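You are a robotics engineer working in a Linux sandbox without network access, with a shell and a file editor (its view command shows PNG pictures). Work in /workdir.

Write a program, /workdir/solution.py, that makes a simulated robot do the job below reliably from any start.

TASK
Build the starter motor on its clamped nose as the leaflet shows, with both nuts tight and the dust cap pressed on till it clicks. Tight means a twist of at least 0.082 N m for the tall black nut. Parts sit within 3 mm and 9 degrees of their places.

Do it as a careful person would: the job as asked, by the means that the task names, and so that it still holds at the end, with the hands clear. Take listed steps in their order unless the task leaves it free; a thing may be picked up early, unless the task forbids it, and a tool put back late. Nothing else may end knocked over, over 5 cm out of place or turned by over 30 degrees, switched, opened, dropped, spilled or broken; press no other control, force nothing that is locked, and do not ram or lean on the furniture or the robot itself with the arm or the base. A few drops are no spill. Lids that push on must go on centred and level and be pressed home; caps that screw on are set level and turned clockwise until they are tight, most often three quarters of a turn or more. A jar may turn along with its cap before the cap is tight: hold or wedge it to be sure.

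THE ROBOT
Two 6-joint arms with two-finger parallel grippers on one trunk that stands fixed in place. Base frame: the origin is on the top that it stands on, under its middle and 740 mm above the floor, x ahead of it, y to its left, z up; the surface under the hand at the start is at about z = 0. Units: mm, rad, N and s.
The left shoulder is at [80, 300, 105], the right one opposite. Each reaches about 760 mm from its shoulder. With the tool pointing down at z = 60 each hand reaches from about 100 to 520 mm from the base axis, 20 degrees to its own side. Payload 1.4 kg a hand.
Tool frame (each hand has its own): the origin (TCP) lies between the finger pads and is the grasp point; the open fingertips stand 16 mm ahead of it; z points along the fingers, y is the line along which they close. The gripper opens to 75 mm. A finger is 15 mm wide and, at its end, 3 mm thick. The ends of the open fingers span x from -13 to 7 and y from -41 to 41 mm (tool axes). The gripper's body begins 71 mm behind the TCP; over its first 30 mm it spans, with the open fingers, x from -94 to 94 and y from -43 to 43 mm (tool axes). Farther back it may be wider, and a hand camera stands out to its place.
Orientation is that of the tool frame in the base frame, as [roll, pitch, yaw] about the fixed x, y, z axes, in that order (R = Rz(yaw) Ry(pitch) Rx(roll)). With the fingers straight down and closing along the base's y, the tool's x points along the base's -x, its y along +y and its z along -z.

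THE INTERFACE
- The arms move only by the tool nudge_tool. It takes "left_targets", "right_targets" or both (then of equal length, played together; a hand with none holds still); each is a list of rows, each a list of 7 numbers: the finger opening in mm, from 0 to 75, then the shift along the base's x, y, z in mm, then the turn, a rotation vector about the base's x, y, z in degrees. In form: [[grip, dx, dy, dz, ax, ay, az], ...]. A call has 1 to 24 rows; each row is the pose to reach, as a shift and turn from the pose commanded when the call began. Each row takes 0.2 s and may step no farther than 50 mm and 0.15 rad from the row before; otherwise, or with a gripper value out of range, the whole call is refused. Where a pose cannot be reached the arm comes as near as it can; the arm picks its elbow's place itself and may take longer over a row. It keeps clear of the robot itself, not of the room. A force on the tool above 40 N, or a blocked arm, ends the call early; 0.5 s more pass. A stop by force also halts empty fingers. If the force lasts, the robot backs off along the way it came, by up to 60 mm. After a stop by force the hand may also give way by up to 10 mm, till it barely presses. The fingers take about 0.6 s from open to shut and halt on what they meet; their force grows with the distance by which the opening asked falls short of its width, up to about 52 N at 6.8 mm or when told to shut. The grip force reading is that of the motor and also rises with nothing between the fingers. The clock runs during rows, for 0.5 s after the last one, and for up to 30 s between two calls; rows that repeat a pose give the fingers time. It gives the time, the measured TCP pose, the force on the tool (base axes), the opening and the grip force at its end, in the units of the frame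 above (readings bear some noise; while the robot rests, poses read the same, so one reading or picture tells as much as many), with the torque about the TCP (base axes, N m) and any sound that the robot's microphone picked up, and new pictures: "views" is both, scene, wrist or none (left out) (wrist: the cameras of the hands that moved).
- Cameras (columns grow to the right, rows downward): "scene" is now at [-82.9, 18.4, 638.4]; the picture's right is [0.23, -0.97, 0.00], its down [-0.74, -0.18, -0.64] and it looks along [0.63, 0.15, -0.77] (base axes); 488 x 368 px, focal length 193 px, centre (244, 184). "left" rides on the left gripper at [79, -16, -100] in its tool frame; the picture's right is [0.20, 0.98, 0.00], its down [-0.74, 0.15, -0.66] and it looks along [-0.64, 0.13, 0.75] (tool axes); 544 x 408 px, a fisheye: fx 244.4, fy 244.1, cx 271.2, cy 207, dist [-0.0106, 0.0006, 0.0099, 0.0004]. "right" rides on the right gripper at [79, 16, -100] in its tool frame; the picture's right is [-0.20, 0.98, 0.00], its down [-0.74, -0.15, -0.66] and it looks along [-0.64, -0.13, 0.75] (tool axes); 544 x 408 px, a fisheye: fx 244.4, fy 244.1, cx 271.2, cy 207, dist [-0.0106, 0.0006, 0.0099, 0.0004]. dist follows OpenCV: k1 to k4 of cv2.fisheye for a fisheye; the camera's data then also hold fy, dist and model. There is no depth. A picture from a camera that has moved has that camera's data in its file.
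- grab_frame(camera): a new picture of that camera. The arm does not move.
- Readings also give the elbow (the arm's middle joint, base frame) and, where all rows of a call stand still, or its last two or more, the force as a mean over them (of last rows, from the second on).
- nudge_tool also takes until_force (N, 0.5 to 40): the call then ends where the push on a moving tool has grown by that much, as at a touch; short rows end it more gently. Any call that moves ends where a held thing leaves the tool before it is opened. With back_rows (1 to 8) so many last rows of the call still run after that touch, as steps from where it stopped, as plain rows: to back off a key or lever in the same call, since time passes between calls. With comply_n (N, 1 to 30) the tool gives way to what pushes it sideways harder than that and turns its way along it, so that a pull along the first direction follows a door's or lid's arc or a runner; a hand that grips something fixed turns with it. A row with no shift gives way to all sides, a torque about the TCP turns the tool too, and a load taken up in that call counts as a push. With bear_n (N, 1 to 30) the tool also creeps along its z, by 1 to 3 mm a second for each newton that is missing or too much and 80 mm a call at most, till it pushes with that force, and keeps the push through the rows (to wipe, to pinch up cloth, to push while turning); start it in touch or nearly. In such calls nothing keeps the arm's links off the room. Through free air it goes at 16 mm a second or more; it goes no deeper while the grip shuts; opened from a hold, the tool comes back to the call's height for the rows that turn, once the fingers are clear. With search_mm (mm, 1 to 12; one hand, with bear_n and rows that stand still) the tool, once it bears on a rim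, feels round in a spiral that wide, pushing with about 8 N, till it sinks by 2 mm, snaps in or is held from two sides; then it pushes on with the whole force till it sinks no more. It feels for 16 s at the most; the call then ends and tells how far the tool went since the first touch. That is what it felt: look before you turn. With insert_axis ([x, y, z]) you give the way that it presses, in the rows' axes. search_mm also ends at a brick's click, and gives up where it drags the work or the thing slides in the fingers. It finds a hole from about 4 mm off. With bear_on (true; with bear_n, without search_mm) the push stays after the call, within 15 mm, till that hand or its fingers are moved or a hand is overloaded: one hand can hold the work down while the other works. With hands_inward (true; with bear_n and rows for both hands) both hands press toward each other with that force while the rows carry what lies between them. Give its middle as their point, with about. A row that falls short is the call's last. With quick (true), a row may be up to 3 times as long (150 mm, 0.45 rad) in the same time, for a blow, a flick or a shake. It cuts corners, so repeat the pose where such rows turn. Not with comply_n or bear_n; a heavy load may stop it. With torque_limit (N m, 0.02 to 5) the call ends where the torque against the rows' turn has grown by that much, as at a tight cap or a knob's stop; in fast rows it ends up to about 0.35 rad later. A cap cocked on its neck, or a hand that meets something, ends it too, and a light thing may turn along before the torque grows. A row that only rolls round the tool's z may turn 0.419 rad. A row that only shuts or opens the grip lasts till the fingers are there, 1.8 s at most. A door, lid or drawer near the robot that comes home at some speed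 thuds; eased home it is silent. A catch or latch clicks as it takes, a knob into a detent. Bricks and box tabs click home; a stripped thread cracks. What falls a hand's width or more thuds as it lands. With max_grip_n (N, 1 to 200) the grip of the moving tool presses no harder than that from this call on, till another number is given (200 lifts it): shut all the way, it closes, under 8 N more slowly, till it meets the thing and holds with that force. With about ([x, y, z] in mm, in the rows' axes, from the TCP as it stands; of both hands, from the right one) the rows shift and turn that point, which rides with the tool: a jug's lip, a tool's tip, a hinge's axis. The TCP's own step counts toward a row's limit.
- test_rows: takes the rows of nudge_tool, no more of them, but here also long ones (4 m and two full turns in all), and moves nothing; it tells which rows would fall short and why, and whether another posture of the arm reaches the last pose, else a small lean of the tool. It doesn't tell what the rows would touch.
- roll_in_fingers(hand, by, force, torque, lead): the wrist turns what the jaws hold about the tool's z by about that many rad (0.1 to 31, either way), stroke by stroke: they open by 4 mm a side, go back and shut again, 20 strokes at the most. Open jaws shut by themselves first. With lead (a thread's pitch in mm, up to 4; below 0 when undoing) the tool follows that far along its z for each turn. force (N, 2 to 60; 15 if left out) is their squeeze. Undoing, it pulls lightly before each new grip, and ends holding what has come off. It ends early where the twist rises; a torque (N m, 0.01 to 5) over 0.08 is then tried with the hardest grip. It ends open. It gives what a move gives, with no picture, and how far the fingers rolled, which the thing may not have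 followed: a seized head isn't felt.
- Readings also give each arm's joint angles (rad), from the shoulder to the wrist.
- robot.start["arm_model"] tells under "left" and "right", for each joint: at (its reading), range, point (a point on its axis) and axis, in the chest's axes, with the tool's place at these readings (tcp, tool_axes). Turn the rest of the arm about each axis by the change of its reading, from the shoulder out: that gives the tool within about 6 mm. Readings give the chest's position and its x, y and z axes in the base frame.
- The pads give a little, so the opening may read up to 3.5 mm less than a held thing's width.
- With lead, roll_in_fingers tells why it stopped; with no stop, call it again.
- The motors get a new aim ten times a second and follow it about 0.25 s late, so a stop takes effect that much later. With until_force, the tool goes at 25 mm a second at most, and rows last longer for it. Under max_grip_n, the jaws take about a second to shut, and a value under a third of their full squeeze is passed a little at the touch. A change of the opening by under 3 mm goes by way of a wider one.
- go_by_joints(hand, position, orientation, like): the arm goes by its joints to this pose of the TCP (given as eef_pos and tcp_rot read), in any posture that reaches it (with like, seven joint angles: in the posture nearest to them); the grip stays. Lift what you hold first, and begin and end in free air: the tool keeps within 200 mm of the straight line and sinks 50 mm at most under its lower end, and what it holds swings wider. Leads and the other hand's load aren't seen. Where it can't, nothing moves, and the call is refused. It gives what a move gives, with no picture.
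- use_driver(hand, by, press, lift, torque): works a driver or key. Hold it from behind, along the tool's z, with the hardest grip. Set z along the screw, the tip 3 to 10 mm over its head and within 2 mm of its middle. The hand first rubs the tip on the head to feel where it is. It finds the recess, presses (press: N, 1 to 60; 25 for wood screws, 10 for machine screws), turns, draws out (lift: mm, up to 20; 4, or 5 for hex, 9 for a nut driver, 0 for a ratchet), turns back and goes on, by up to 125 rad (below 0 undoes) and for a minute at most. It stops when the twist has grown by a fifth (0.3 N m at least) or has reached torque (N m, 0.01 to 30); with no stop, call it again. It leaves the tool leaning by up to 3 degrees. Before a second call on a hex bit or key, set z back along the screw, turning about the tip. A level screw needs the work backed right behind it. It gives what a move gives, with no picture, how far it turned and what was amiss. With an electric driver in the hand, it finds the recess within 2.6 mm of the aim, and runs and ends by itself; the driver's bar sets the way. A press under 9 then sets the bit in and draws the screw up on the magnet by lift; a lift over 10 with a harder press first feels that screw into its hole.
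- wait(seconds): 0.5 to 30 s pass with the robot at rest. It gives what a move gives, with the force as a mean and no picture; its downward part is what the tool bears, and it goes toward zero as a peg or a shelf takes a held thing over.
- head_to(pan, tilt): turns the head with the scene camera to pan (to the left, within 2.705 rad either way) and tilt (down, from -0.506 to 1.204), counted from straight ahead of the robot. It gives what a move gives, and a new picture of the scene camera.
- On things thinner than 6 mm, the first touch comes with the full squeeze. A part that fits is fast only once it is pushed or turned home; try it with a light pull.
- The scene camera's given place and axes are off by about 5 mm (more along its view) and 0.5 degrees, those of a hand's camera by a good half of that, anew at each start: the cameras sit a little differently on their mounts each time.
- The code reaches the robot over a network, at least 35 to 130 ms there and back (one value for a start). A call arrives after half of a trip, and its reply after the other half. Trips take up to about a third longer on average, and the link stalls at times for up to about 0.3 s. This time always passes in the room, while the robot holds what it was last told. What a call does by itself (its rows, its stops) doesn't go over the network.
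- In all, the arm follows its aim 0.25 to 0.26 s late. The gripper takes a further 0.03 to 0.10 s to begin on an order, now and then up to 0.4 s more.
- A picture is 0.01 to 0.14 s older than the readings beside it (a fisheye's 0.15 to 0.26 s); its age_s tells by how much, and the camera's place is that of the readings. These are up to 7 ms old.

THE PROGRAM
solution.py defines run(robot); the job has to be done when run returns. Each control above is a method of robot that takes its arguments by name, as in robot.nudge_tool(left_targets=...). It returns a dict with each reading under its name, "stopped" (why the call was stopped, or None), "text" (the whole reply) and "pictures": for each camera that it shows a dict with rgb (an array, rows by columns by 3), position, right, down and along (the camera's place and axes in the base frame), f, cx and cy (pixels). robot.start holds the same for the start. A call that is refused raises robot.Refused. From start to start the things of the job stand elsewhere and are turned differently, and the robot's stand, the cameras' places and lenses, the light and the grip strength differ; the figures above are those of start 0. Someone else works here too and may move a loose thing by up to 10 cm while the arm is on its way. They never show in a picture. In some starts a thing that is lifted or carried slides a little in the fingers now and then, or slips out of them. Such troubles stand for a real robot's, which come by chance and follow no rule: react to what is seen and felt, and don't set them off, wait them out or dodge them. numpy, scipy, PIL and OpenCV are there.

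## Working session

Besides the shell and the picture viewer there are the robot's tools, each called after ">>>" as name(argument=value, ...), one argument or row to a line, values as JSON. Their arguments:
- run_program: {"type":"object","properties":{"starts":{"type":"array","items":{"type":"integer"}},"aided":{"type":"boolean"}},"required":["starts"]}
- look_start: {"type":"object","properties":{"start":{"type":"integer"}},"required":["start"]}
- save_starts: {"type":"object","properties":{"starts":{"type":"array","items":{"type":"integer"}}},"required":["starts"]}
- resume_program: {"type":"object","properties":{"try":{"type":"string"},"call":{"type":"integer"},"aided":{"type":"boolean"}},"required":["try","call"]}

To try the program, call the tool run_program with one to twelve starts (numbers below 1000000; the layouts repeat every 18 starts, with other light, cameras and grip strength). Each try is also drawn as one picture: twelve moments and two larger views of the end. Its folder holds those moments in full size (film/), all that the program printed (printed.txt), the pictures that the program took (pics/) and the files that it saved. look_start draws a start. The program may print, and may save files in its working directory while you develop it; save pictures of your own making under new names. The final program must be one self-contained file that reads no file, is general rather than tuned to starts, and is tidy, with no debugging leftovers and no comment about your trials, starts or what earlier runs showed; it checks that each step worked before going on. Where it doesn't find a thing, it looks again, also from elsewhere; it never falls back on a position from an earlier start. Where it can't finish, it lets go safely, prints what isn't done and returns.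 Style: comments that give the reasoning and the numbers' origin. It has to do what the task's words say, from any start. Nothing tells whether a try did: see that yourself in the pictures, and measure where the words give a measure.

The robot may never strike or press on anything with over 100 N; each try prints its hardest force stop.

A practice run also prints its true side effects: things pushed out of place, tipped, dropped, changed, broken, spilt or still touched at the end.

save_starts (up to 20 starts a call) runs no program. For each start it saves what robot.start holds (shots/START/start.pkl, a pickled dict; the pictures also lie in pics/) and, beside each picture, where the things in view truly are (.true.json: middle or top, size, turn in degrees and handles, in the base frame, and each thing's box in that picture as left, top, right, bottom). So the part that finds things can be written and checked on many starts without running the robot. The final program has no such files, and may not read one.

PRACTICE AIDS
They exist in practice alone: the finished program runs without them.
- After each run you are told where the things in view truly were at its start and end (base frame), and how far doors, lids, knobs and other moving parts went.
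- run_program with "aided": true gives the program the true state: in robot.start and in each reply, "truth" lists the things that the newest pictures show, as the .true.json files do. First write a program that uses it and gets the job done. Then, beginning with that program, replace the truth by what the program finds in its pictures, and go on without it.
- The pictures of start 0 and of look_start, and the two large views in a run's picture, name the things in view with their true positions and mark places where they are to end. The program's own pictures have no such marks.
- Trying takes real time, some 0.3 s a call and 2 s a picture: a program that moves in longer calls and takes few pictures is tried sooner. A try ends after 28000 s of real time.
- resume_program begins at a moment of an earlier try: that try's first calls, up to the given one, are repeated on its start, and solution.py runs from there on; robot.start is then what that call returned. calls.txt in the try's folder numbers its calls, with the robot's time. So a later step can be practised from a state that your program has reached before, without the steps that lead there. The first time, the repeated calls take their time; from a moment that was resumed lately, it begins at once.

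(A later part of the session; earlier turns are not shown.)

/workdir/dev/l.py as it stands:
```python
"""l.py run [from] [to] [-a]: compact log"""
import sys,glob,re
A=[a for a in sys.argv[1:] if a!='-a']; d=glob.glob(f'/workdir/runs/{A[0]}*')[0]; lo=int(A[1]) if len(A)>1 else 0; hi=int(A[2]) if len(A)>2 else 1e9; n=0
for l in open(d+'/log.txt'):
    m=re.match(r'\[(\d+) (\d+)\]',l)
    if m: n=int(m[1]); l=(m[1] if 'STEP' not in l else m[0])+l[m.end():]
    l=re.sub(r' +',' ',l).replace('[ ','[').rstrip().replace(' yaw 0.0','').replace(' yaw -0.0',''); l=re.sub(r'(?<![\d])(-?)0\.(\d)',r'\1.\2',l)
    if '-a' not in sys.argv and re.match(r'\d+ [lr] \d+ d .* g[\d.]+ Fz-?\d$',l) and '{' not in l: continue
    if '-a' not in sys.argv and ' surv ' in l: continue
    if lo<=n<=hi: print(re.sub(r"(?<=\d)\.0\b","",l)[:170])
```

>>> run_program(
  starts=[208,209,210,213,214,216,217,221,224,225,229,230],
)

```text
start 208: the program ran to its end; ended at 1512 s after 1151 calls; force stops 0; side effects: none; picture: runs/052_start208/film.png
truly, at the start (base frame, mm): large black bearing middle [492.0, 152.0, 5.0], turned -83.0 degrees; green starter gasket middle [191.0, 176.0, 12.0], turned -122.0 degrees; starter armature middle [306.0, 81.0, 60.0], turned 157.0 degrees; black magnet can middle [397.0, 298.0, 25.0], turned 99.0 degrees; brown brush plate middle [250.0, -98.0, 5.0], turned 0.0 degrees; carbon brush middle [318.0, -324.0, 8.0], turned 61.0 degrees; carbon brush middle [504.0, -259.0, 8.0], turned -44.0 degrees; red thrust washer middle [426.0, -78.0, 15.0], turned -98.0 degrees; alloy end cover middle [207.0, -205.0, 14.0], turned 17.0 degrees; small blue bearing middle [496.0, -153.0, 5.0], turned -172.0 degrees; steel stud washer middle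 [419.0, -122.0, 15.0], turned -98.0 degrees; steel stud washer middle [413.0, -165.0, 15.0], turned -98.0 degrees; tall black nut middle [290.0, -215.0, 6.0], turned 7.0 degrees; orange dust cap middle [464.0, 25.0, 7.0], turned -58.0 degrees; armature holder middle [378.0, 185.0, 16.0], turned -90.0 degrees; copper lighting coil middle [323.0, -395.0, 15.0], turned 177.0 degrees
truly, at the end (base frame, mm): green starter gasket middle [348.0, 30.0, 51.0], turned -90.0 degrees; starter armature middle [348.0, 30.0, 86.0], turned 111.0 degrees; black magnet can middle [348.0, 29.0, 77.0], turned 38.0 degrees; brown brush plate middle [348.0, 30.0, 106.0], turned 89.0 degrees; alloy end cover middle [348.0, 30.0, 118.0], turned 89.0 degrees; small blue bearing middle [348.0, 30.0, 132.0], turned -138.0 degrees; steel stud washer middle [347.0, 66.0, 129.0], turned -119.0 degrees; steel stud washer middle [347.0, -6.0, 129.0], turned -141.0 degrees; tall black nut middle [348.0, 66.0, 135.0], turned -61.0 degrees; tall black nut middle [348.0, -6.0, 135.0], turned -33.0 degrees; orange dust cap middle [348.0, 30.0, 135.0], turned -58.0 degrees; copper lighting coil middle [263.0, -360.0, 15.0], turned 174.0 degrees; green charging coil middle [263.0, -430.0, 15.0], turned -177.0 degrees; copper lighting coil middle [323.0, -395.0, 15.0], turned 177.0 degrees; cream source coil middle [264.0, -500.0, 18.0], turned -176.0 degrees; green charging coil middle [323.0, -465.0, 15.0], turned -173.0 degrees
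208 large black bearing won't go in
578 small blue bearing isn't where it was
1149 The motor is built.

start 209: the program ran to its end; ended at 1479 s after 1177 calls; force stops 0; side effects: none; picture: runs/052_start209/film.png
truly, at the start (base frame, mm): large black bearing middle [139.0, 169.0, 5.0], turned 48.0 degrees; green starter gasket middle [281.0, 284.0, 12.0], turned -69.0 degrees; starter armature middle [186.0, -13.0, 54.0], turned 102.0 degrees; black magnet can middle [461.0, 163.0, 25.0], turned 106.0 degrees; brown brush plate middle [252.0, 124.0, 5.0], turned -177.0 degrees; carbon brush middle [350.0, 268.0, 8.0], turned 21.0 degrees; carbon brush middle [238.0, -308.0, 8.0], turned -79.0 degrees; carbon brush middle [471.0, -218.0, 8.0], turned 47.0 degrees; red thrust washer middle [324.0, -108.0, 15.0], turned -93.0 degrees; alloy end cover middle [198.0, -147.0, 14.0], turned -24.0 degrees; small blue bearing middle [392.0, -183.0, 5.0], turned 87.0 degrees; steel stud washer middle [322.0, -152.0, 15.0], turned -93.0 degrees; steel stud washer middle [319.0, -196.0, 15.0], turned -93.0 degrees; tall black nut middle [407.0, -228.0, 6.0], turned -32.0 degrees; tall black nut middle [612.0, -248.0, 6.0], turned -166.0 degrees; orange dust cap middle [366.0, -315.0, 7.0], turned -91.0 degrees
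truly, at the end (base frame, mm): green starter gasket middle [348.0, 30.0, 51.0], turned -90.0 degrees; starter armature middle [348.0, 30.0, 86.0], turned 116.0 degrees; black magnet can middle [348.0, 30.0, 77.0], turned 46.0 degrees; brown brush plate middle [348.0, 30.0, 106.0], turned 90.0 degrees; alloy end cover middle [348.0, 30.0, 118.0], turned -91.0 degrees; small blue bearing middle [348.0, 30.0, 132.0], turned 119.0 degrees; steel stud washer middle [347.0, -6.0, 129.0], turned -82.0 degrees; steel stud washer middle [347.0, 66.0, 129.0], turned -111.0 degrees; tall black nut middle [348.0, -6.0, 135.0], turned -26.0 degrees; tall black nut middle [348.0, 66.0, 135.0], turned 115.0 degrees; orange dust cap middle [348.0, 30.0, 135.0], turned -46.0 degrees; copper lighting coil middle [263.0, -360.0, 15.0], turned 174.0 degrees; green charging coil middle [263.0, -430.0, 15.0], turned -177.0 degrees; copper lighting coil middle [323.0, -395.0, 15.0], turned 177.0 degrees; gasket rest middle [281.0, 284.0, 6.0], turned -69.0 degrees; cream source coil middle [264.0, -500.0, 18.0], turned -176.0 degrees
1175 The motor is built.

start 210: the program ran to its end; ended at 1839 s after 1863 calls; force stops 43, the hardest at 49 N; side effects: none; picture: runs/052_start210/film.png
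truly, at the start (base frame, mm): large black bearing middle [190.0, 186.0, 5.0], turned 159.0 degrees; green starter gasket middle [279.0, 355.0, 12.0], turned -98.0 degrees; starter armature middle [261.0, 215.0, 54.0], turned 158.0 degrees; black magnet can middle [435.0, 392.0, 25.0], turned 75.0 degrees; brown brush plate middle [167.0, 280.0, 5.0], turned 102.0 degrees; carbon brush middle [398.0, -153.0, 8.0], turned 174.0 degrees; carbon brush middle [497.0, 13.0, 8.0], turned -23.0 degrees; carbon brush middle [436.0, -26.0, 8.0], turned -136.0 degrees; carbon brush middle [460.0, -110.0, 8.0], turned 143.0 degrees; red thrust washer middle [376.0, 17.0, 15.0], turned -118.0 degrees; alloy end cover middle [470.0, 136.0, 14.0], turned -34.0 degrees; small blue bearing middle [309.0, -214.0, 5.0], turned 54.0 degrees; steel stud washer middle [355.0, -22.0, 15.0], turned -118.0 degrees; steel stud washer middle [335.0, -61.0, 15.0], turned -118.0 degrees; tall black nut middle [249.0, 145.0, 6.0], turned 133.0 degrees; tall black nut middle [481.0, -48.0, 6.0], turned -32.0 degrees
truly, at the end (base frame, mm): green starter gasket middle [348.0, 130.0, 51.0], turned 90.0 degrees; starter armature middle [350.0, 133.0, 106.0], turned 92.0 degrees; black magnet can middle [352.0, 134.0, 79.0], turned 3.0 degrees; brown brush plate middle [347.0, 130.0, 125.0], turned 90.0 degrees; carbon brush middle [231.0, 44.0, 4.0], turned -179.0 degrees; carbon brush middle [128.0, 119.0, 4.0], turned -79.0 degrees; carbon brush middle [334.0, 117.0, 127.0], turned -136.0 degrees; carbon brush middle [357.0, 117.0, 131.0], turned 134.0 degrees; red thrust washer middle [376.0, 17.0, 15.0], turned -118.0 degrees; alloy end cover middle [470.0, 136.0, 14.0], turned -34.0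 degrees; small blue bearing middle [309.0, -214.0, 5.0], turned 54.0 degrees; steel stud washer middle [355.0, -22.0, 15.0], turned -118.0 degrees; steel stud washer middle [335.0, -61.0, 15.0], turned -118.0 degrees; tall black nut middle [249.0, 145.0, 6.0], turned 133.0 degrees; tall black nut middle [481.0, -48.0, 6.0], turned -32.0 degrees; orange dust cap middle [175.0, -89.0, 7.0], turned -12.0 degrees
485 carbon brush won't go in
562  in row 3 (left hand): the arm was blocked (hand on something outside)
705 carbon brush won't go in
851 carbon brush won't go in
992 carbon brush won't go in
1129 carbon brush won't go in
1145 carbon brush has turned
1220 d in row 3 (left hand): the force on the tool passed its limit at 41 N
1256 d in row 3 (left hand): the force on the tool passed its limit at 40 N
1289 d in row 5 (left hand): the force on the tool passed its limit at 42 N
1430 carbon brush won't go in
1568 carbon brush won't go in
1571 ing again: stopped in row 15 (left hand): the held thing left the tool
1861  tall black nut, tall black nut, orange dust cap, tightening the nuts.

start 213: the program ran to its end; ended at 1373 s after 1074 calls; force stops 0; side effects: none; picture: runs/052_start213/film.png
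truly, at the start (base frame, mm): large black bearing middle [334.0, -78.0, 5.0], turned -129.0 degrees; green starter gasket middle [298.0, 288.0, 12.0], turned -60.0 degrees; starter armature middle [378.0, 89.0, 60.0], turned -118.0 degrees; black magnet can middle [267.0, 174.0, 25.0], turned -74.0 degrees; brown brush plate middle [451.0, 279.0, 5.0], turned -98.0 degrees; carbon brush middle [479.0, 36.0, 8.0], turned 98.0 degrees; carbon brush middle [442.0, 162.0, 8.0], turned 132.0 degrees; carbon brush middle [325.0, -238.0, 8.0], turned 119.0 degrees; carbon brush middle [380.0, -170.0, 8.0], turned 154.0 degrees; alloy end cover middle [199.0, 56.0, 14.0], turned -140.0 degrees; small blue bearing middle [495.0, -286.0, 5.0], turned 25.0 degrees; steel stud washer middle [257.0, -149.0, 15.0], turned -68.0 degrees; steel stud washer middle [273.0, -189.0, 15.0], turned -68.0 degrees; tall black nut middle [425.0, -180.0, 6.0], turned 27.0 degrees; tall black nut middle [346.0, -199.0, 6.0], turned -117.0 degrees; orange dust cap middle [382.0, -249.0, 7.0], turned -154.0 degrees
truly, at the end (base frame, mm): green starter gasket middle [348.0, 29.0, 51.0], turned -90.0 degrees; starter armature middle [348.0, 30.0, 86.0], turned -74.0 degrees; black magnet can middle [348.0, 30.0, 77.0], turned -105.0 degrees; brown brush plate middle [348.0, 29.0, 106.0], turned 90.0 degrees; alloy end cover middle [348.0, 30.0, 118.0], turned -90.0 degrees; small blue bearing middle [348.0, 30.0, 132.0], turned 66.0 degrees; steel stud washer middle [347.0, -6.0, 129.0], turned -43.0 degrees; steel stud washer middle [348.0, 66.0, 129.0], turned -41.0 degrees; tall black nut middle [348.0, 66.0, 135.0], turned -16.0 degrees; tall black nut middle [348.0, -6.0, 135.0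], turned -153.0 degrees; orange dust cap middle [348.0, 30.0, 135.0], turned -110.0 degrees; copper lighting coil middle [263.0, -360.0, 15.0], turned 174.0 degrees; green charging coil middle [263.0, -430.0, 15.0], turned -177.0 degrees; copper lighting coil middle [323.0, -395.0, 15.0], turned 177.0 degrees; gasket rest middle [298.0, 288.0, 6.0], turned -60.0 degrees; green charging coil middle [323.0, -465.0, 15.0], turned -173.0 degrees
383 carbon brush has turned
1072 The motor is built.

start 214: the program ran to its end; ended at 1463 s after 1026 calls; force stops 0; side effects: none; picture: runs/052_start214/film.png
truly, at the start (base frame, mm): large black bearing middle [330.0, -96.0, 5.0], turned -161.0 degrees; green starter gasket middle [262.0, 256.0, 12.0], turned -98.0 degrees; starter armature middle [484.0, 198.0, 54.0], turned 131.0 degrees; black magnet can middle [268.0, 136.0, 25.0], turned -82.0 degrees; brown brush plate middle [372.0, 303.0, 5.0], turned -25.0 degrees; carbon brush middle [266.0, 36.0, 8.0], turned 156.0 degrees; carbon brush middle [483.0, -17.0, 8.0], turned 9.0 degrees; carbon brush middle [359.0, -187.0, 8.0], turned -175.0 degrees; alloy end cover middle [496.0, -257.0, 14.0], turned -144.0 degrees; small blue bearing middle [432.0, -47.0, 5.0], turned 110.0 degrees; tall black nut middle [377.0, 120.0, 6.0], turned -15.0 degrees; orange dust cap middle [318.0, -151.0, 7.0], turned -77.0 degrees; armature holder middle [378.0, 185.0, 16.0], turned -90.0 degrees; copper lighting coil middle [323.0, -395.0, 15.0], turned 177.0 degrees; five-pole core middle [435.0, -426.0, 6.0], turned -76.0 degrees; copper lighting coil middle [263.0, -360.0, 15.0], turned 174.0 degrees
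truly, at the end (base frame, mm): green starter gasket middle [349.0, 30.0, 51.0], turned -90.0 degrees; starter armature middle [348.0, 30.0, 86.0], turned 57.0 degrees; black magnet can middle [348.0, 31.0, 77.0], turned -67.0 degrees; brown brush plate middle [348.0, 30.0, 106.0], turned -90.0 degrees; alloy end cover middle [349.0, 30.0, 118.0], turned -90.0 degrees; small blue bearing middle [348.0, 30.0, 132.0], turned 140.0 degrees; steel stud washer middle [349.0, 66.0, 129.0], turned -49.0 degrees; steel stud washer middle [349.0, -6.0, 129.0], turned -109.0 degrees; tall black nut middle [348.0, -6.0, 135.0], turned -68.0 degrees; tall black nut middle [348.0, 66.0, 135.0], turned 146.0 degrees; orange dust cap middle [349.0, 30.0, 135.0], turned -63.0 degrees; copper lighting coil middle [263.0, -360.0, 15.0], turned 174.0 degrees; green charging coil middle [263.0, -430.0, 15.0], turned -177.0 degrees; copper lighting coil middle [323.0, -395.0, 15.0], turned 177.0 degrees; gasket rest middle [262.0, 256.0, 6.0], turned -98.0 degrees; green charging coil middle [323.0, -465.0, 15.0], turned -173.0 degrees
256 carbon brush isn't where it was
1024 The motor is built.

start 216: the program ran to its end; ended at 1366 s after 1046 calls; force stops 0; side effects: none; picture: runs/052_start216/film.png
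truly, at the start (base frame, mm): large black bearing middle [139.0, 47.0, 5.0], turned 107.0 degrees; green starter gasket middle [299.0, 285.0, 12.0], turned -53.0 degrees; starter armature middle [449.0, 260.0, 54.0], turned -116.0 degrees; black magnet can middle [179.0, 196.0, 25.0], turned -141.0 degrees; brown brush plate middle [285.0, 155.0, 5.0], turned -111.0 degrees; carbon brush middle [530.0, -155.0, 8.0], turned -92.0 degrees; carbon brush middle [506.0, -309.0, 8.0], turned -94.0 degrees; alloy end cover middle [383.0, -115.0, 14.0], turned 37.0 degrees; small blue bearing middle [459.0, -254.0, 5.0], turned 140.0 degrees; steel stud washer middle [258.0, -92.0, 15.0], turned -62.0 degrees; steel stud washer middle [278.0, -131.0, 15.0], turned -62.0 degrees; tall black nut middle [404.0, 111.0, 6.0], turned -113.0 degrees; tall black nut middle [594.0, -311.0, 6.0], turned -128.0 degrees; orange dust cap middle [303.0, -259.0, 7.0], turned -56.0 degrees; armature holder middle [378.0, 185.0, 16.0], turned -90.0 degrees; gasket rest middle [299.0, 285.0, 6.0], turned -53.0 degrees
truly, at the end (base frame, mm): green starter gasket middle [348.0, 30.0, 51.0], turned -90.0 degrees; starter armature middle [348.0, 30.0, 86.0], turned 171.0 degrees; black magnet can middle [348.0, 31.0, 77.0], turned -142.0 degrees; brown brush plate middle [349.0, 30.0, 106.0], turned -90.0 degrees; alloy end cover middle [348.0, 30.0, 118.0], turned 90.0 degrees; small blue bearing middle [348.0, 30.0, 132.0], turned -177.0 degrees; steel stud washer middle [349.0, 66.0, 129.0], turned -36.0 degrees; steel stud washer middle [349.0, -6.0, 129.0], turned -64.0 degrees; tall black nut middle [348.0, 66.0, 135.0], turned -153.0 degrees; tall black nut middle [348.0,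 -6.0, 135.0], turned 178.0 degrees; orange dust cap middle [348.0, 30.0, 135.0], turned -25.0 degrees; copper lighting coil middle [263.0, -360.0, 15.0], turned 174.0 degrees; green charging coil middle [263.0, -430.0, 15.0], turned -177.0 degrees; copper lighting coil middle [323.0, -395.0, 15.0], turned 177.0 degrees; gasket rest middle [299.0, 285.0, 6.0], turned -53.0 degrees; cream source coil middle [264.0, -500.0, 18.0], turned -176.0 degrees
383 carbon brush isn't where it was
1044 The motor is built.

start 217: the program ran to its end; ended at 1321 s after 980 calls; force stops 0; side effects: none; picture: runs/052_start217/film.png
truly, at the start (base frame, mm): large black bearing middle [125.0, -66.0, 5.0], turned -37.0 degrees; green starter gasket middle [171.0, 252.0, 12.0], turned -88.0 degrees; starter armature middle [347.0, 213.0, 54.0], turned 93.0 degrees; black magnet can middle [416.0, 293.0, 25.0], turned -90.0 degrees; brown brush plate middle [159.0, 124.0, 5.0], turned 100.0 degrees; carbon brush middle [364.0, 123.0, 8.0], turned 154.0 degrees; carbon brush middle [366.0, -242.0, 8.0], turned -29.0 degrees; red thrust washer middle [274.0, -111.0, 15.0], turned -104.0 degrees; alloy end cover middle [372.0, -124.0, 14.0], turned -67.0 degrees; small blue bearing middle [366.0, -284.0, 5.0], turned 37.0 degrees; steel stud washer middle [263.0, -153.0, 15.0], turned -104.0 degrees; steel stud washer middle [253.0, -196.0, 15.0], turned -104.0 degrees; tall black nut middle [337.0, 33.0, 6.0], turned 157.0 degrees; tall black nut middle [528.0, -243.0, 6.0], turned 148.0 degrees; orange dust cap middle [94.0, -141.0, 7.0], turned 137.0 degrees; five-pole core middle [335.0, -426.0, 6.0], turned -76.0 degrees
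truly, at the end (base frame, mm): green starter gasket middle [248.0, 31.0, 51.0], turned -90.0 degrees; black magnet can middle [248.0, 30.0, 77.0], turned -106.0 degrees; brown brush plate middle [248.0, 30.0, 106.0], turned 90.0 degrees; alloy end cover middle [249.0, 30.0, 118.0], turned -90.0 degrees; steel stud washer middle [249.0, -6.0, 129.0], turned -123.0 degrees; steel stud washer middle [249.0, 66.0, 129.0], turned -123.0 degrees; tall black nut middle [248.0, -6.0, 135.0], turned 53.0 degrees; tall black nut middle [248.0, 66.0, 135.0], turned -149.0 degrees; orange dust cap middle [249.0, 30.0, 135.0], turned 165.0 degrees; copper lighting coil middle [223.0, -395.0, 15.0], turned 177.0 degrees; copper lighting coil middle [163.0, -360.0, 15.0], turned 174.0 degrees; green charging coil middle [163.0, -430.0, 15.0], turned -177.0 degrees; green charging coil middle [223.0, -465.0, 15.0], turned -173.0 degrees; gasket rest middle [171.0, 252.0, 6.0], turned -88.0 degrees; five-pole core middle [335.0, -426.0, 6.0], turned -76.0 degrees; cream source coil middle [164.0, -500.0, 18.0], turned -176.0 degrees
131 fingers missed the green starter gasket
978 The motor is built.

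start 221: the program ran to its end; ended at 1397 s after 1097 calls; force stops 0; side effects: none; picture: runs/052_start221/film.png
truly, at the start (base frame, mm): large black bearing middle [368.0, 293.0, 5.0], turned 115.0 degrees; green starter gasket middle [246.0, 288.0, 12.0], turned -93.0 degrees; starter armature middle [314.0, -25.0, 60.0], turned -164.0 degrees; black magnet can middle [478.0, -51.0, 25.0], turned -175.0 degrees; brown brush plate middle [145.0, 0.0, 5.0], turned -52.0 degrees; carbon brush middle [403.0, -94.0, 8.0], turned -135.0 degrees; red thrust washer middle [253.0, -100.0, 15.0], turned -75.0 degrees; alloy end cover middle [435.0, -174.0, 14.0], turned 151.0 degrees; small blue bearing middle [464.0, 55.0, 5.0], turned -95.0 degrees; steel stud washer middle [265.0, -143.0, 15.0], turned -75.0 degrees; steel stud washer middle [276.0, -185.0, 15.0], turned -75.0 degrees; tall black nut middle [472.0, -272.0, 6.0], turned -59.0 degrees; tall black nut middle [437.0, 130.0, 6.0], turned 51.0 degrees; orange dust cap middle [170.0, -186.0, 7.0], turned 171.0 degrees; armature holder middle [378.0, 185.0, 16.0], turned -90.0 degrees; copper lighting coil middle [323.0, -395.0, 15.0], turned 177.0 degrees
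truly, at the end (base frame, mm): green starter gasket middle [348.0, 30.0, 51.0], turned 90.0 degrees; black magnet can middle [348.0, 31.0, 77.0], turned -117.0 degrees; brown brush plate middle [348.0, 30.0, 106.0], turned -90.0 degrees; alloy end cover middle [348.0, 30.0, 118.0], turned -91.0 degrees; steel stud washer middle [349.0, 66.0, 129.0], turned -50.0 degrees; steel stud washer middle [349.0, -6.0, 129.0], turned -50.0 degrees; tall black nut middle [348.0, -6.0, 135.0], turned -129.0 degrees; tall black nut middle [348.0, 66.0, 135.0], turned 27.0 degrees; orange dust cap middle [348.0, 30.0, 135.0], turned 170.0 degrees; copper lighting coil middle [263.0, -360.0, 15.0], turned 174.0 degrees; green charging coil middle [263.0, -430.0, 15.0], turned -177.0 degrees; gasket rest middle [246.0, 288.0, 6.0], turned -93.0 degrees; copper lighting coil middle [323.0, -395.0, 15.0], turned 177.0 degrees; green charging coil middle [323.0, -465.0, 15.0], turned -173.0 degrees; cream source coil middle [264.0, -500.0, 18.0], turned -176.0 degrees; pegged washer holder middle [265.0, -143.0, 9.0], turned -75.0 degrees
1095 The motor is built.

start 224: the program ran to its end; ended at 1287 s after 975 calls; force stops 0; side effects: none; picture: runs/052_start224/film.png
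truly, at the start (base frame, mm): large black bearing middle [200.0, 485.0, 5.0], turned -14.0 degrees; green starter gasket middle [268.0, 558.0, 12.0], turned -90.0 degrees; starter armature middle [431.0, 170.0, 54.0], turned -50.0 degrees; black magnet can middle [108.0, 535.0, 25.0], turned 50.0 degrees; brown brush plate middle [198.0, 383.0, 5.0], turned -41.0 degrees; carbon brush middle [499.0, 41.0, 8.0], turned 136.0 degrees; carbon brush middle [464.0, 309.0, 8.0], turned 2.0 degrees; carbon brush middle [274.0, 383.0, 8.0], turned 159.0 degrees; red thrust washer middle [352.0, 127.0, 15.0], turned -94.0 degrees; alloy end cover middle [125.0, 163.0, 14.0], turned 65.0 degrees; small blue bearing middle [420.0, 89.0, 5.0], turned 54.0 degrees; steel stud washer middle [350.0, 83.0, 15.0], turned -94.0 degrees; steel stud washer middle [347.0, 39.0, 15.0], turned -94.0 degrees; tall black nut middle [285.0, 480.0, 6.0], turned 51.0 degrees; tall black nut middle [452.0, 21.0, 6.0], turned 138.0 degrees; orange dust cap middle [322.0, 193.0, 7.0], turned 112.0 degrees
truly, at the end (base frame, mm): green starter gasket middle [348.0, 330.0, 51.0], turned -90.0 degrees; black magnet can middle [348.0, 330.0, 77.0], turned 34.0 degrees; brown brush plate middle [348.0, 331.0, 106.0], turned -90.0 degrees; alloy end cover middle [349.0, 330.0, 118.0], turned -90.0 degrees; steel stud washer middle [349.0, 365.0, 129.0], turned 7.0 degrees; steel stud washer middle [349.0, 294.0, 129.0], turned -6.0 degrees; tall black nut middle [348.0, 366.0, 135.0], turned 34.0 degrees; tall black nut middle [348.0, 294.0, 135.0], turned 55.0 degrees; orange dust cap middle [349.0, 330.0, 135.0], turned 141.0 degrees; cream source coil middle [264.0, -200.0, 18.0], turned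 -176.0 degrees; green charging coil middle [323.0, -165.0, 15.0], turned -173.0 degrees; green charging coil middle [263.0, -130.0, 15.0], turned -177.0 degrees; armature holder middle [378.0, 485.0, 16.0], turned -90.0 degrees; gasket rest middle [268.0, 558.0, 6.0], turned -90.0 degrees; slotted washer holder middle [273.0, -565.0, 7.0], turned -90.0 degrees; drilled pin holder middle [363.0, -565.0, 9.0], turned -90.0 degrees
548 tall black nut isn't where it was
973 The motor is built.

start 225: the program ran to its end; ended at 1486 s after 1096 calls; force stops 0; side effects: none; picture: runs/052_start225/film.png
truly, at the start (base frame, mm): large black bearing middle [255.0, 177.0, 5.0], turned 150.0 degrees; green starter gasket middle [158.0, 158.0, 12.0], turned -103.0 degrees; starter armature middle [408.0, 39.0, 19.0], turned -49.0 degrees; black magnet can middle [555.0, 316.0, 25.0], turned 161.0 degrees; brown brush plate middle [495.0, -6.0, 5.0], turned -114.0 degrees; carbon brush middle [305.0, -190.0, 8.0], turned 153.0 degrees; carbon brush middle [373.0, -101.0, 8.0], turned 40.0 degrees; carbon brush middle [501.0, -183.0, 8.0], turned -16.0 degrees; carbon brush middle [256.0, -74.0, 8.0], turned 139.0 degrees; red thrust washer middle [412.0, -155.0, 15.0], turned -87.0 degrees; alloy end cover middle [149.0, 24.0, 14.0], turned -128.0 degrees; small blue bearing middle [498.0, -270.0, 5.0], turned 142.0 degrees; steel stud washer middle [414.0, -199.0, 15.0], turned -87.0 degrees; steel stud washer middle [417.0, -243.0, 15.0], turned -87.0 degrees; tall black nut middle [303.0, -116.0, 6.0], turned -72.0 degrees; tall black nut middle [307.0, -255.0, 6.0], turned 69.0 degrees
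truly, at the end (base frame, mm): green starter gasket middle [348.0, 30.0, 51.0], turned -90.0 degrees; starter armature middle [348.0, 30.0, 86.0], turned -73.0 degrees; black magnet can middle [348.0, 30.0, 77.0], turned 102.0 degrees; brown brush plate middle [348.0, 30.0, 106.0], turned -91.0 degrees; alloy end cover middle [349.0, 30.0, 118.0], turned -90.0 degrees; small blue bearing middle [348.0, 30.0, 132.0], turned -178.0 degrees; steel stud washer middle [349.0, 66.0, 129.0], turned -60.0 degrees; steel stud washer middle [349.0, -6.0, 129.0], turned -104.0 degrees; tall black nut middle [348.0, 66.0, 135.0], turned -86.0 degrees; tall black nut middle [348.0, -6.0, 135.0], turned 48.0 degrees; orange dust cap middle [349.0, 30.0, 135.0], turned 112.0 degrees; copper lighting coil middle [263.0, -360.0, 15.0], turned 174.0 degrees; green charging coil middle [263.0, -430.0, 15.0], turned -177.0 degrees; copper lighting coil middle [323.0, -395.0, 15.0], turned 177.0 degrees; green charging coil middle [323.0, -465.0, 15.0], turned -173.0 degrees; cream source coil middle [264.0, -500.0, 18.0], turned -176.0 degrees
1094 The motor is built.

start 229: the program ran to its end; ended at 1363 s after 1035 calls; force stops 0; side effects: none; picture: runs/052_start229/film.png
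truly, at the start (base frame, mm): large black bearing middle [249.0, 48.0, 5.0], turned 40.0 degrees; green starter gasket middle [272.0, 253.0, 12.0], turned -111.0 degrees; starter armature middle [402.0, 305.0, 54.0], turned 18.0 degrees; black magnet can middle [531.0, 361.0, 25.0], turned 134.0 degrees; brown brush plate middle [457.0, 17.0, 5.0], turned 96.0 degrees; carbon brush middle [313.0, 137.0, 8.0], turned -163.0 degrees; carbon brush middle [384.0, -311.0, 8.0], turned -55.0 degrees; carbon brush middle [292.0, -55.0, 8.0], turned -151.0 degrees; carbon brush middle [332.0, -120.0, 8.0], turned -149.0 degrees; alloy end cover middle [436.0, -103.0, 14.0], turned -76.0 degrees; small blue bearing middle [175.0, -324.0, 5.0], turned 112.0 degrees; tall black nut middle [334.0, -233.0, 6.0], turned 92.0 degrees; orange dust cap middle [397.0, -193.0, 7.0], turned 122.0 degrees; armature holder middle [378.0, 185.0, 16.0], turned -90.0 degrees; copper lighting coil middle [323.0, -395.0, 15.0], turned 177.0 degrees; five-pole core middle [435.0, -426.0, 6.0], turned -76.0 degrees
truly, at the end (base frame, mm): green starter gasket middle [348.0, 30.0, 51.0], turned 90.0 degrees; starter armature middle [348.0, 30.0, 86.0], turned -55.0 degrees; black magnet can middle [348.0, 30.0, 77.0], turned 75.0 degrees; brown brush plate middle [348.0, 30.0, 106.0], turned 90.0 degrees; alloy end cover middle [349.0, 30.0, 118.0], turned -90.0 degrees; small blue bearing middle [348.0, 30.0, 132.0], turned -97.0 degrees; steel stud washer middle [349.0, 66.0, 129.0], turned -34.0 degrees; steel stud washer middle [349.0, -6.0, 129.0], turned -63.0 degrees; tall black nut middle [348.0, -6.0, 135.0], turned 60.0 degrees; tall black nut middle [348.0, 66.0, 135.0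], turned 26.0 degrees; orange dust cap middle [349.0, 30.0, 135.0], turned 151.0 degrees; copper lighting coil middle [263.0, -360.0, 15.0], turned 174.0 degrees; green charging coil middle [263.0, -430.0, 15.0], turned -177.0 degrees; copper lighting coil middle [323.0, -395.0, 15.0], turned 177.0 degrees; gasket rest middle [272.0, 253.0, 6.0], turned -111.0 degrees; green charging coil middle [323.0, -465.0, 15.0], turned -173.0 degrees
1033 The motor is built.

start 230: the program ran to its end; ended at 1880 s after 1232 calls; force stops 0; side effects: none; picture: runs/052_start230/film.png
truly, at the start (base frame, mm): large black bearing middle [425.0, 105.0, 5.0], turned 134.0 degrees; green starter gasket middle [181.0, 295.0, 12.0], turned -97.0 degrees; starter armature middle [384.0, 13.0, 54.0], turned 1.0 degrees; black magnet can middle [414.0, 260.0, 25.0], turned -164.0 degrees; brown brush plate middle [506.0, 347.0, 5.0], turned 91.0 degrees; carbon brush middle [359.0, 166.0, 8.0], turned 20.0 degrees; carbon brush middle [345.0, -48.0, 8.0], turned -117.0 degrees; carbon brush middle [415.0, -185.0, 8.0], turned -178.0 degrees; red thrust washer middle [300.0, -76.0, 15.0], turned -97.0 degrees; alloy end cover middle [422.0, -114.0, 14.0], turned -174.0 degrees; small blue bearing middle [184.0, -5.0, 5.0], turned -7.0 degrees; steel stud washer middle [294.0, -119.0, 15.0], turned -97.0 degrees; steel stud washer middle [289.0, -163.0, 15.0], turned -97.0 degrees; tall black nut middle [380.0, -179.0, 6.0], turned -172.0 degrees; orange dust cap middle [496.0, -256.0, 7.0], turned -164.0 degrees; five-pole core middle [385.0, -376.0, 6.0], turned -76.0 degrees
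truly, at the end (base frame, mm): green starter gasket middle [298.0, 80.0, 51.0], turned -90.0 degrees; starter armature middle [298.0, 80.0, 86.0], turned 29.0 degrees; black magnet can middle [298.0, 79.0, 77.0], turned 149.0 degrees; brown brush plate middle [298.0, 80.0, 107.0], turned 90.0 degrees; carbon brush middle [390.0, 172.0, 4.0], turned 25.0 degrees; alloy end cover middle [422.0, -114.0, 14.0], turned -174.0 degrees; small blue bearing middle [184.0, -5.0, 5.0], turned -7.0 degrees; tall black nut middle [380.0, -179.0, 6.0], turned -172.0 degrees; orange dust cap middle [496.0, -256.0, 7.0], turned -164.0 degrees; copper lighting coil middle [213.0, -310.0, 15.0], turned 174.0 degrees; green charging coil middle [213.0, -380.0, 15.0], turned -177.0 degrees; copper lighting coil middle [273.0, -345.0, 15.0], turned 177.0 degrees; green charging coil middle [273.0, -415.0, 15.0], turned -173.0 degrees; gasket rest middle [181.0, 295.0, 6.0], turned -97.0 degrees; cream source coil middle [214.0, -450.0, 18.0], turned -176.0 degrees; armature holder middle [328.0, 235.0, 16.0], turned -90.0 degrees
160 left arm finds no way
180 fingers missed the green starter gasket
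502 ying again: stopped in row 8 (left hand): the held thing left the tool
600 Trying again: no hand can bring the carbon brush to its place
631 Trying again: no hand can bring the carbon brush to its place
663 Trying again: no hand can bring the carbon brush to its place
694 Trying again: no hand can bring the carbon brush to its place
725 Trying again: no hand can bring the carbon brush to its place
756 Trying again: no hand can bring the carbon brush to its place
788 Trying again: no hand can bring the carbon brush to its place
820 Trying again: no hand can bring the carbon brush to its place
852 Trying again: no hand can bring the carbon brush to its place
884 Trying again: no hand can bring the carbon brush to its place
916 Trying again: no hand can bring the carbon brush to its place
948 Trying again: no hand can bring the carbon brush to its place
980 Trying again: no hand can bring the carbon brush to its place
1012 Trying again: no hand can bring the carbon brush to its place
1043 Trying again: no hand can bring the carbon brush to its place
1230  tall black nut, tall black nut, orange dust cap, tightening the nuts.
```

```bash
cd /workdir/dev; wc -l src/*.py; python l.py 052_start210 | cut -c1-200 | head -90
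```

```text
   217 src/a_geometry.py
   141 src/b_shapes.py
   136 src/c_parts.py
   218 src/d_views.py
   146 src/e_fit.py
   146 src/f_find.py
   254 src/g_arm.py
   209 src/h_plan.py
   263 src/i_fit.py
   131 src/j_nut.py
   389 src/k_job.py
  2250 total
[0 0] STEP 0 large black bearing cpu 0
[84 86] STEP 0 large black bearing cpu 61
88 plan 0 left cost 1.1 lean 13
92 like [186.7 187.9 5] [-.6 -.7 .0] 0 L47 s47 p85
98 load [-.3 .0 -.0] [.0 .3 -.0] s48
101 line_up m1.1/49 [-1.8 .7 20.1]
103 line_up m1.6/51 [-1.4 .6 8.7]
105 line_up m.7/51 [.1 -.1 7.6]
107 peck m.5/50 [-.3 -.1 1.8]
109 sink m.2/48 [-.1 -.2 1.2]
112 g m.6/48
112 SEAT ok s44
[112 149] STEP 1 green starter gasket cpu 64
114 plan 1 left cost .9 lean 25
121 like [274.9 358.3 12] [-1 .8 .0] 0 L53 s53 p93
126 load [.3 .2 .2] [.8 -.4 .6] s67
130 line_up m.8/49 [-3.3 .1 105.2]
132 line_up m.5/50 [-1.6 -.5 99.9]
134 line_up m.5/50 [.3 .3 97.7]
136 peck m.7/49 [-.4 -.6 89.6]
137 l 14 d [.3 .3 -59.9] 0 {'until_force': 9} g54.1 Fz2
139 sink m.5/44 [-.0 -.1 31.2]
142 g m1/50
142 SEAT ok s41
[142 192] STEP 2 starter armature cpu 68
144 plan 2 left cost .5 lean 25
150 like [257 217.4 53.5] [-.8 -.1 .0] 0 L37 s37 p66
155 load [1.6 .4 -.3] [.2 -.2 .0] s41
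158 line_up m1/50 [-.2 .1 35.9]
160 line_up m1.7/50 [-.2 -.2 28.3]
162 peck m.6/48 [.4 .5 21.9]
163 l 7 d [-.0 -.3 -20.7] 0 {'until_force': 9} g37.2 Fz-2
165 sink m.8/42 [.6 .5 -1.4]
168 g m.9/40
168 SEAT ok s37
[168 222] STEP 3 black magnet can cpu 72
170 plan 3 left cost .2 lean 25
176 like [431.2 393.3 25] [-.8 -.7 .0] 0 L66 s66 p81
184 load [1.8 .3 -.2] [.1 -.6 .0] s74
188 line_up m1.1/43 [-2.3 -2.2 51.4]
190 line_up m1.2/39 [-.0 -1.8 44.2]
192 line_up m.7/41 [-.2 -1.2 44.1]
194 line_up m.3/41 [-.9 -.1 43.9]
196 peck m1/42 [.4 .9 34.4]
197 l 9 d [-.3 -1.1 -34.1] 0 {'until_force': 9} g53.6 Fz-1
199 sink m.9/46 [-.3 .4 .7]
202 g m.4/44
202 SEAT ok s43
[202 262] STEP 4 brown brush plate cpu 74
203 BARRED left [164.9 285.9 17]
204 BARRED left [164.8 285.7 17.1]
205 BARRED left [164 285.7 17.1]
206 BARRED left [163.1 285.4 17.1]
207 BARRED left [163.8 284 16.8]
208 BARRED left [164.3 284.1 16.8]
209 BARRED left [164.4 279 17.1]
210 BARRED left [163.9 285.9 17]
211 BARRED left [164.4 278.8 17]
212 BARRED left [163.8 286.7 16.7]
213 BARRED left [162.5 285 17.1]
214 BARRED left [163.7 279.2 17.1]
215 BARRED left [163.6 279 17]
216 BARRED left [164.7 284.2 16.8]
217 BARRED left [164.1 280.7 16.8]
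218 BARRED left [164.7 283.1 16]
219 BARRED left [164.4 281.7 16]
220 BARRED left [164.8 281.7 16]
221 BARRED left [164.8 284.6 16.9]
222 BARRED left [165.1 280.2 16.9]
223 BARRED left [164 280.2 16.9]
227 BARRED left [166.2 279.3 17.1]
228 BARRED left [164.4 278.9 17.1]
229 BARRED left [164.9 281.8 16]
230 BARRED left [165.6 280.4 16.9]
232 BARRED left [165.6 285.7 17.1]
234 BARRED left [163.4 278.2 16.7]
235 BARRED left [166.8 279.7 17.1]
236 BARRED left [164.9 286.8 16.7]
237 BARRED left [165 280.7 16.8]
238 BARRED left [163 285.6 17]
240 plan 4 left cost 3.4 lean 24 RELAY [207 51 4.5]
246 like [163.7 283 4.5] [-1 .6 .0] 0 L54 s54 p87
250 l 3 d [.2 .4 -3.3] 0 g69.4 Fz16
253 load [-6 .1 -1] [-.1 .2 -.1] s48
[260 297] STEP 4 brown brush plate cpu 81
262 plan 4 left cost .4 lean 25
266 like [208.3 50.2 4.5] [1.3 -.8 .0] 0 L47 s47 p56
272 l 3 d [-.3 -.1 -3.1] 0 g69.4 Fz14
273 l 2 d [.0 .0 .0] 0 g54.9 Fz12
275 load [2 -.1 -.1] [-.3 -.2 3.1] s44Traceback (most recent call last):
  File "/workdir/dev/l.py", line 10, in <module>
    if lo<=n<=hi: print(re.sub(r"(?<=\d)\.0\b","",l)[:170])
                  ~~~~~^^^^^^^^^^^^^^^^^^^^^^^^^^^^^^^^^^^^
BrokenPipeError: [Errno 32] Broken pipe
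```

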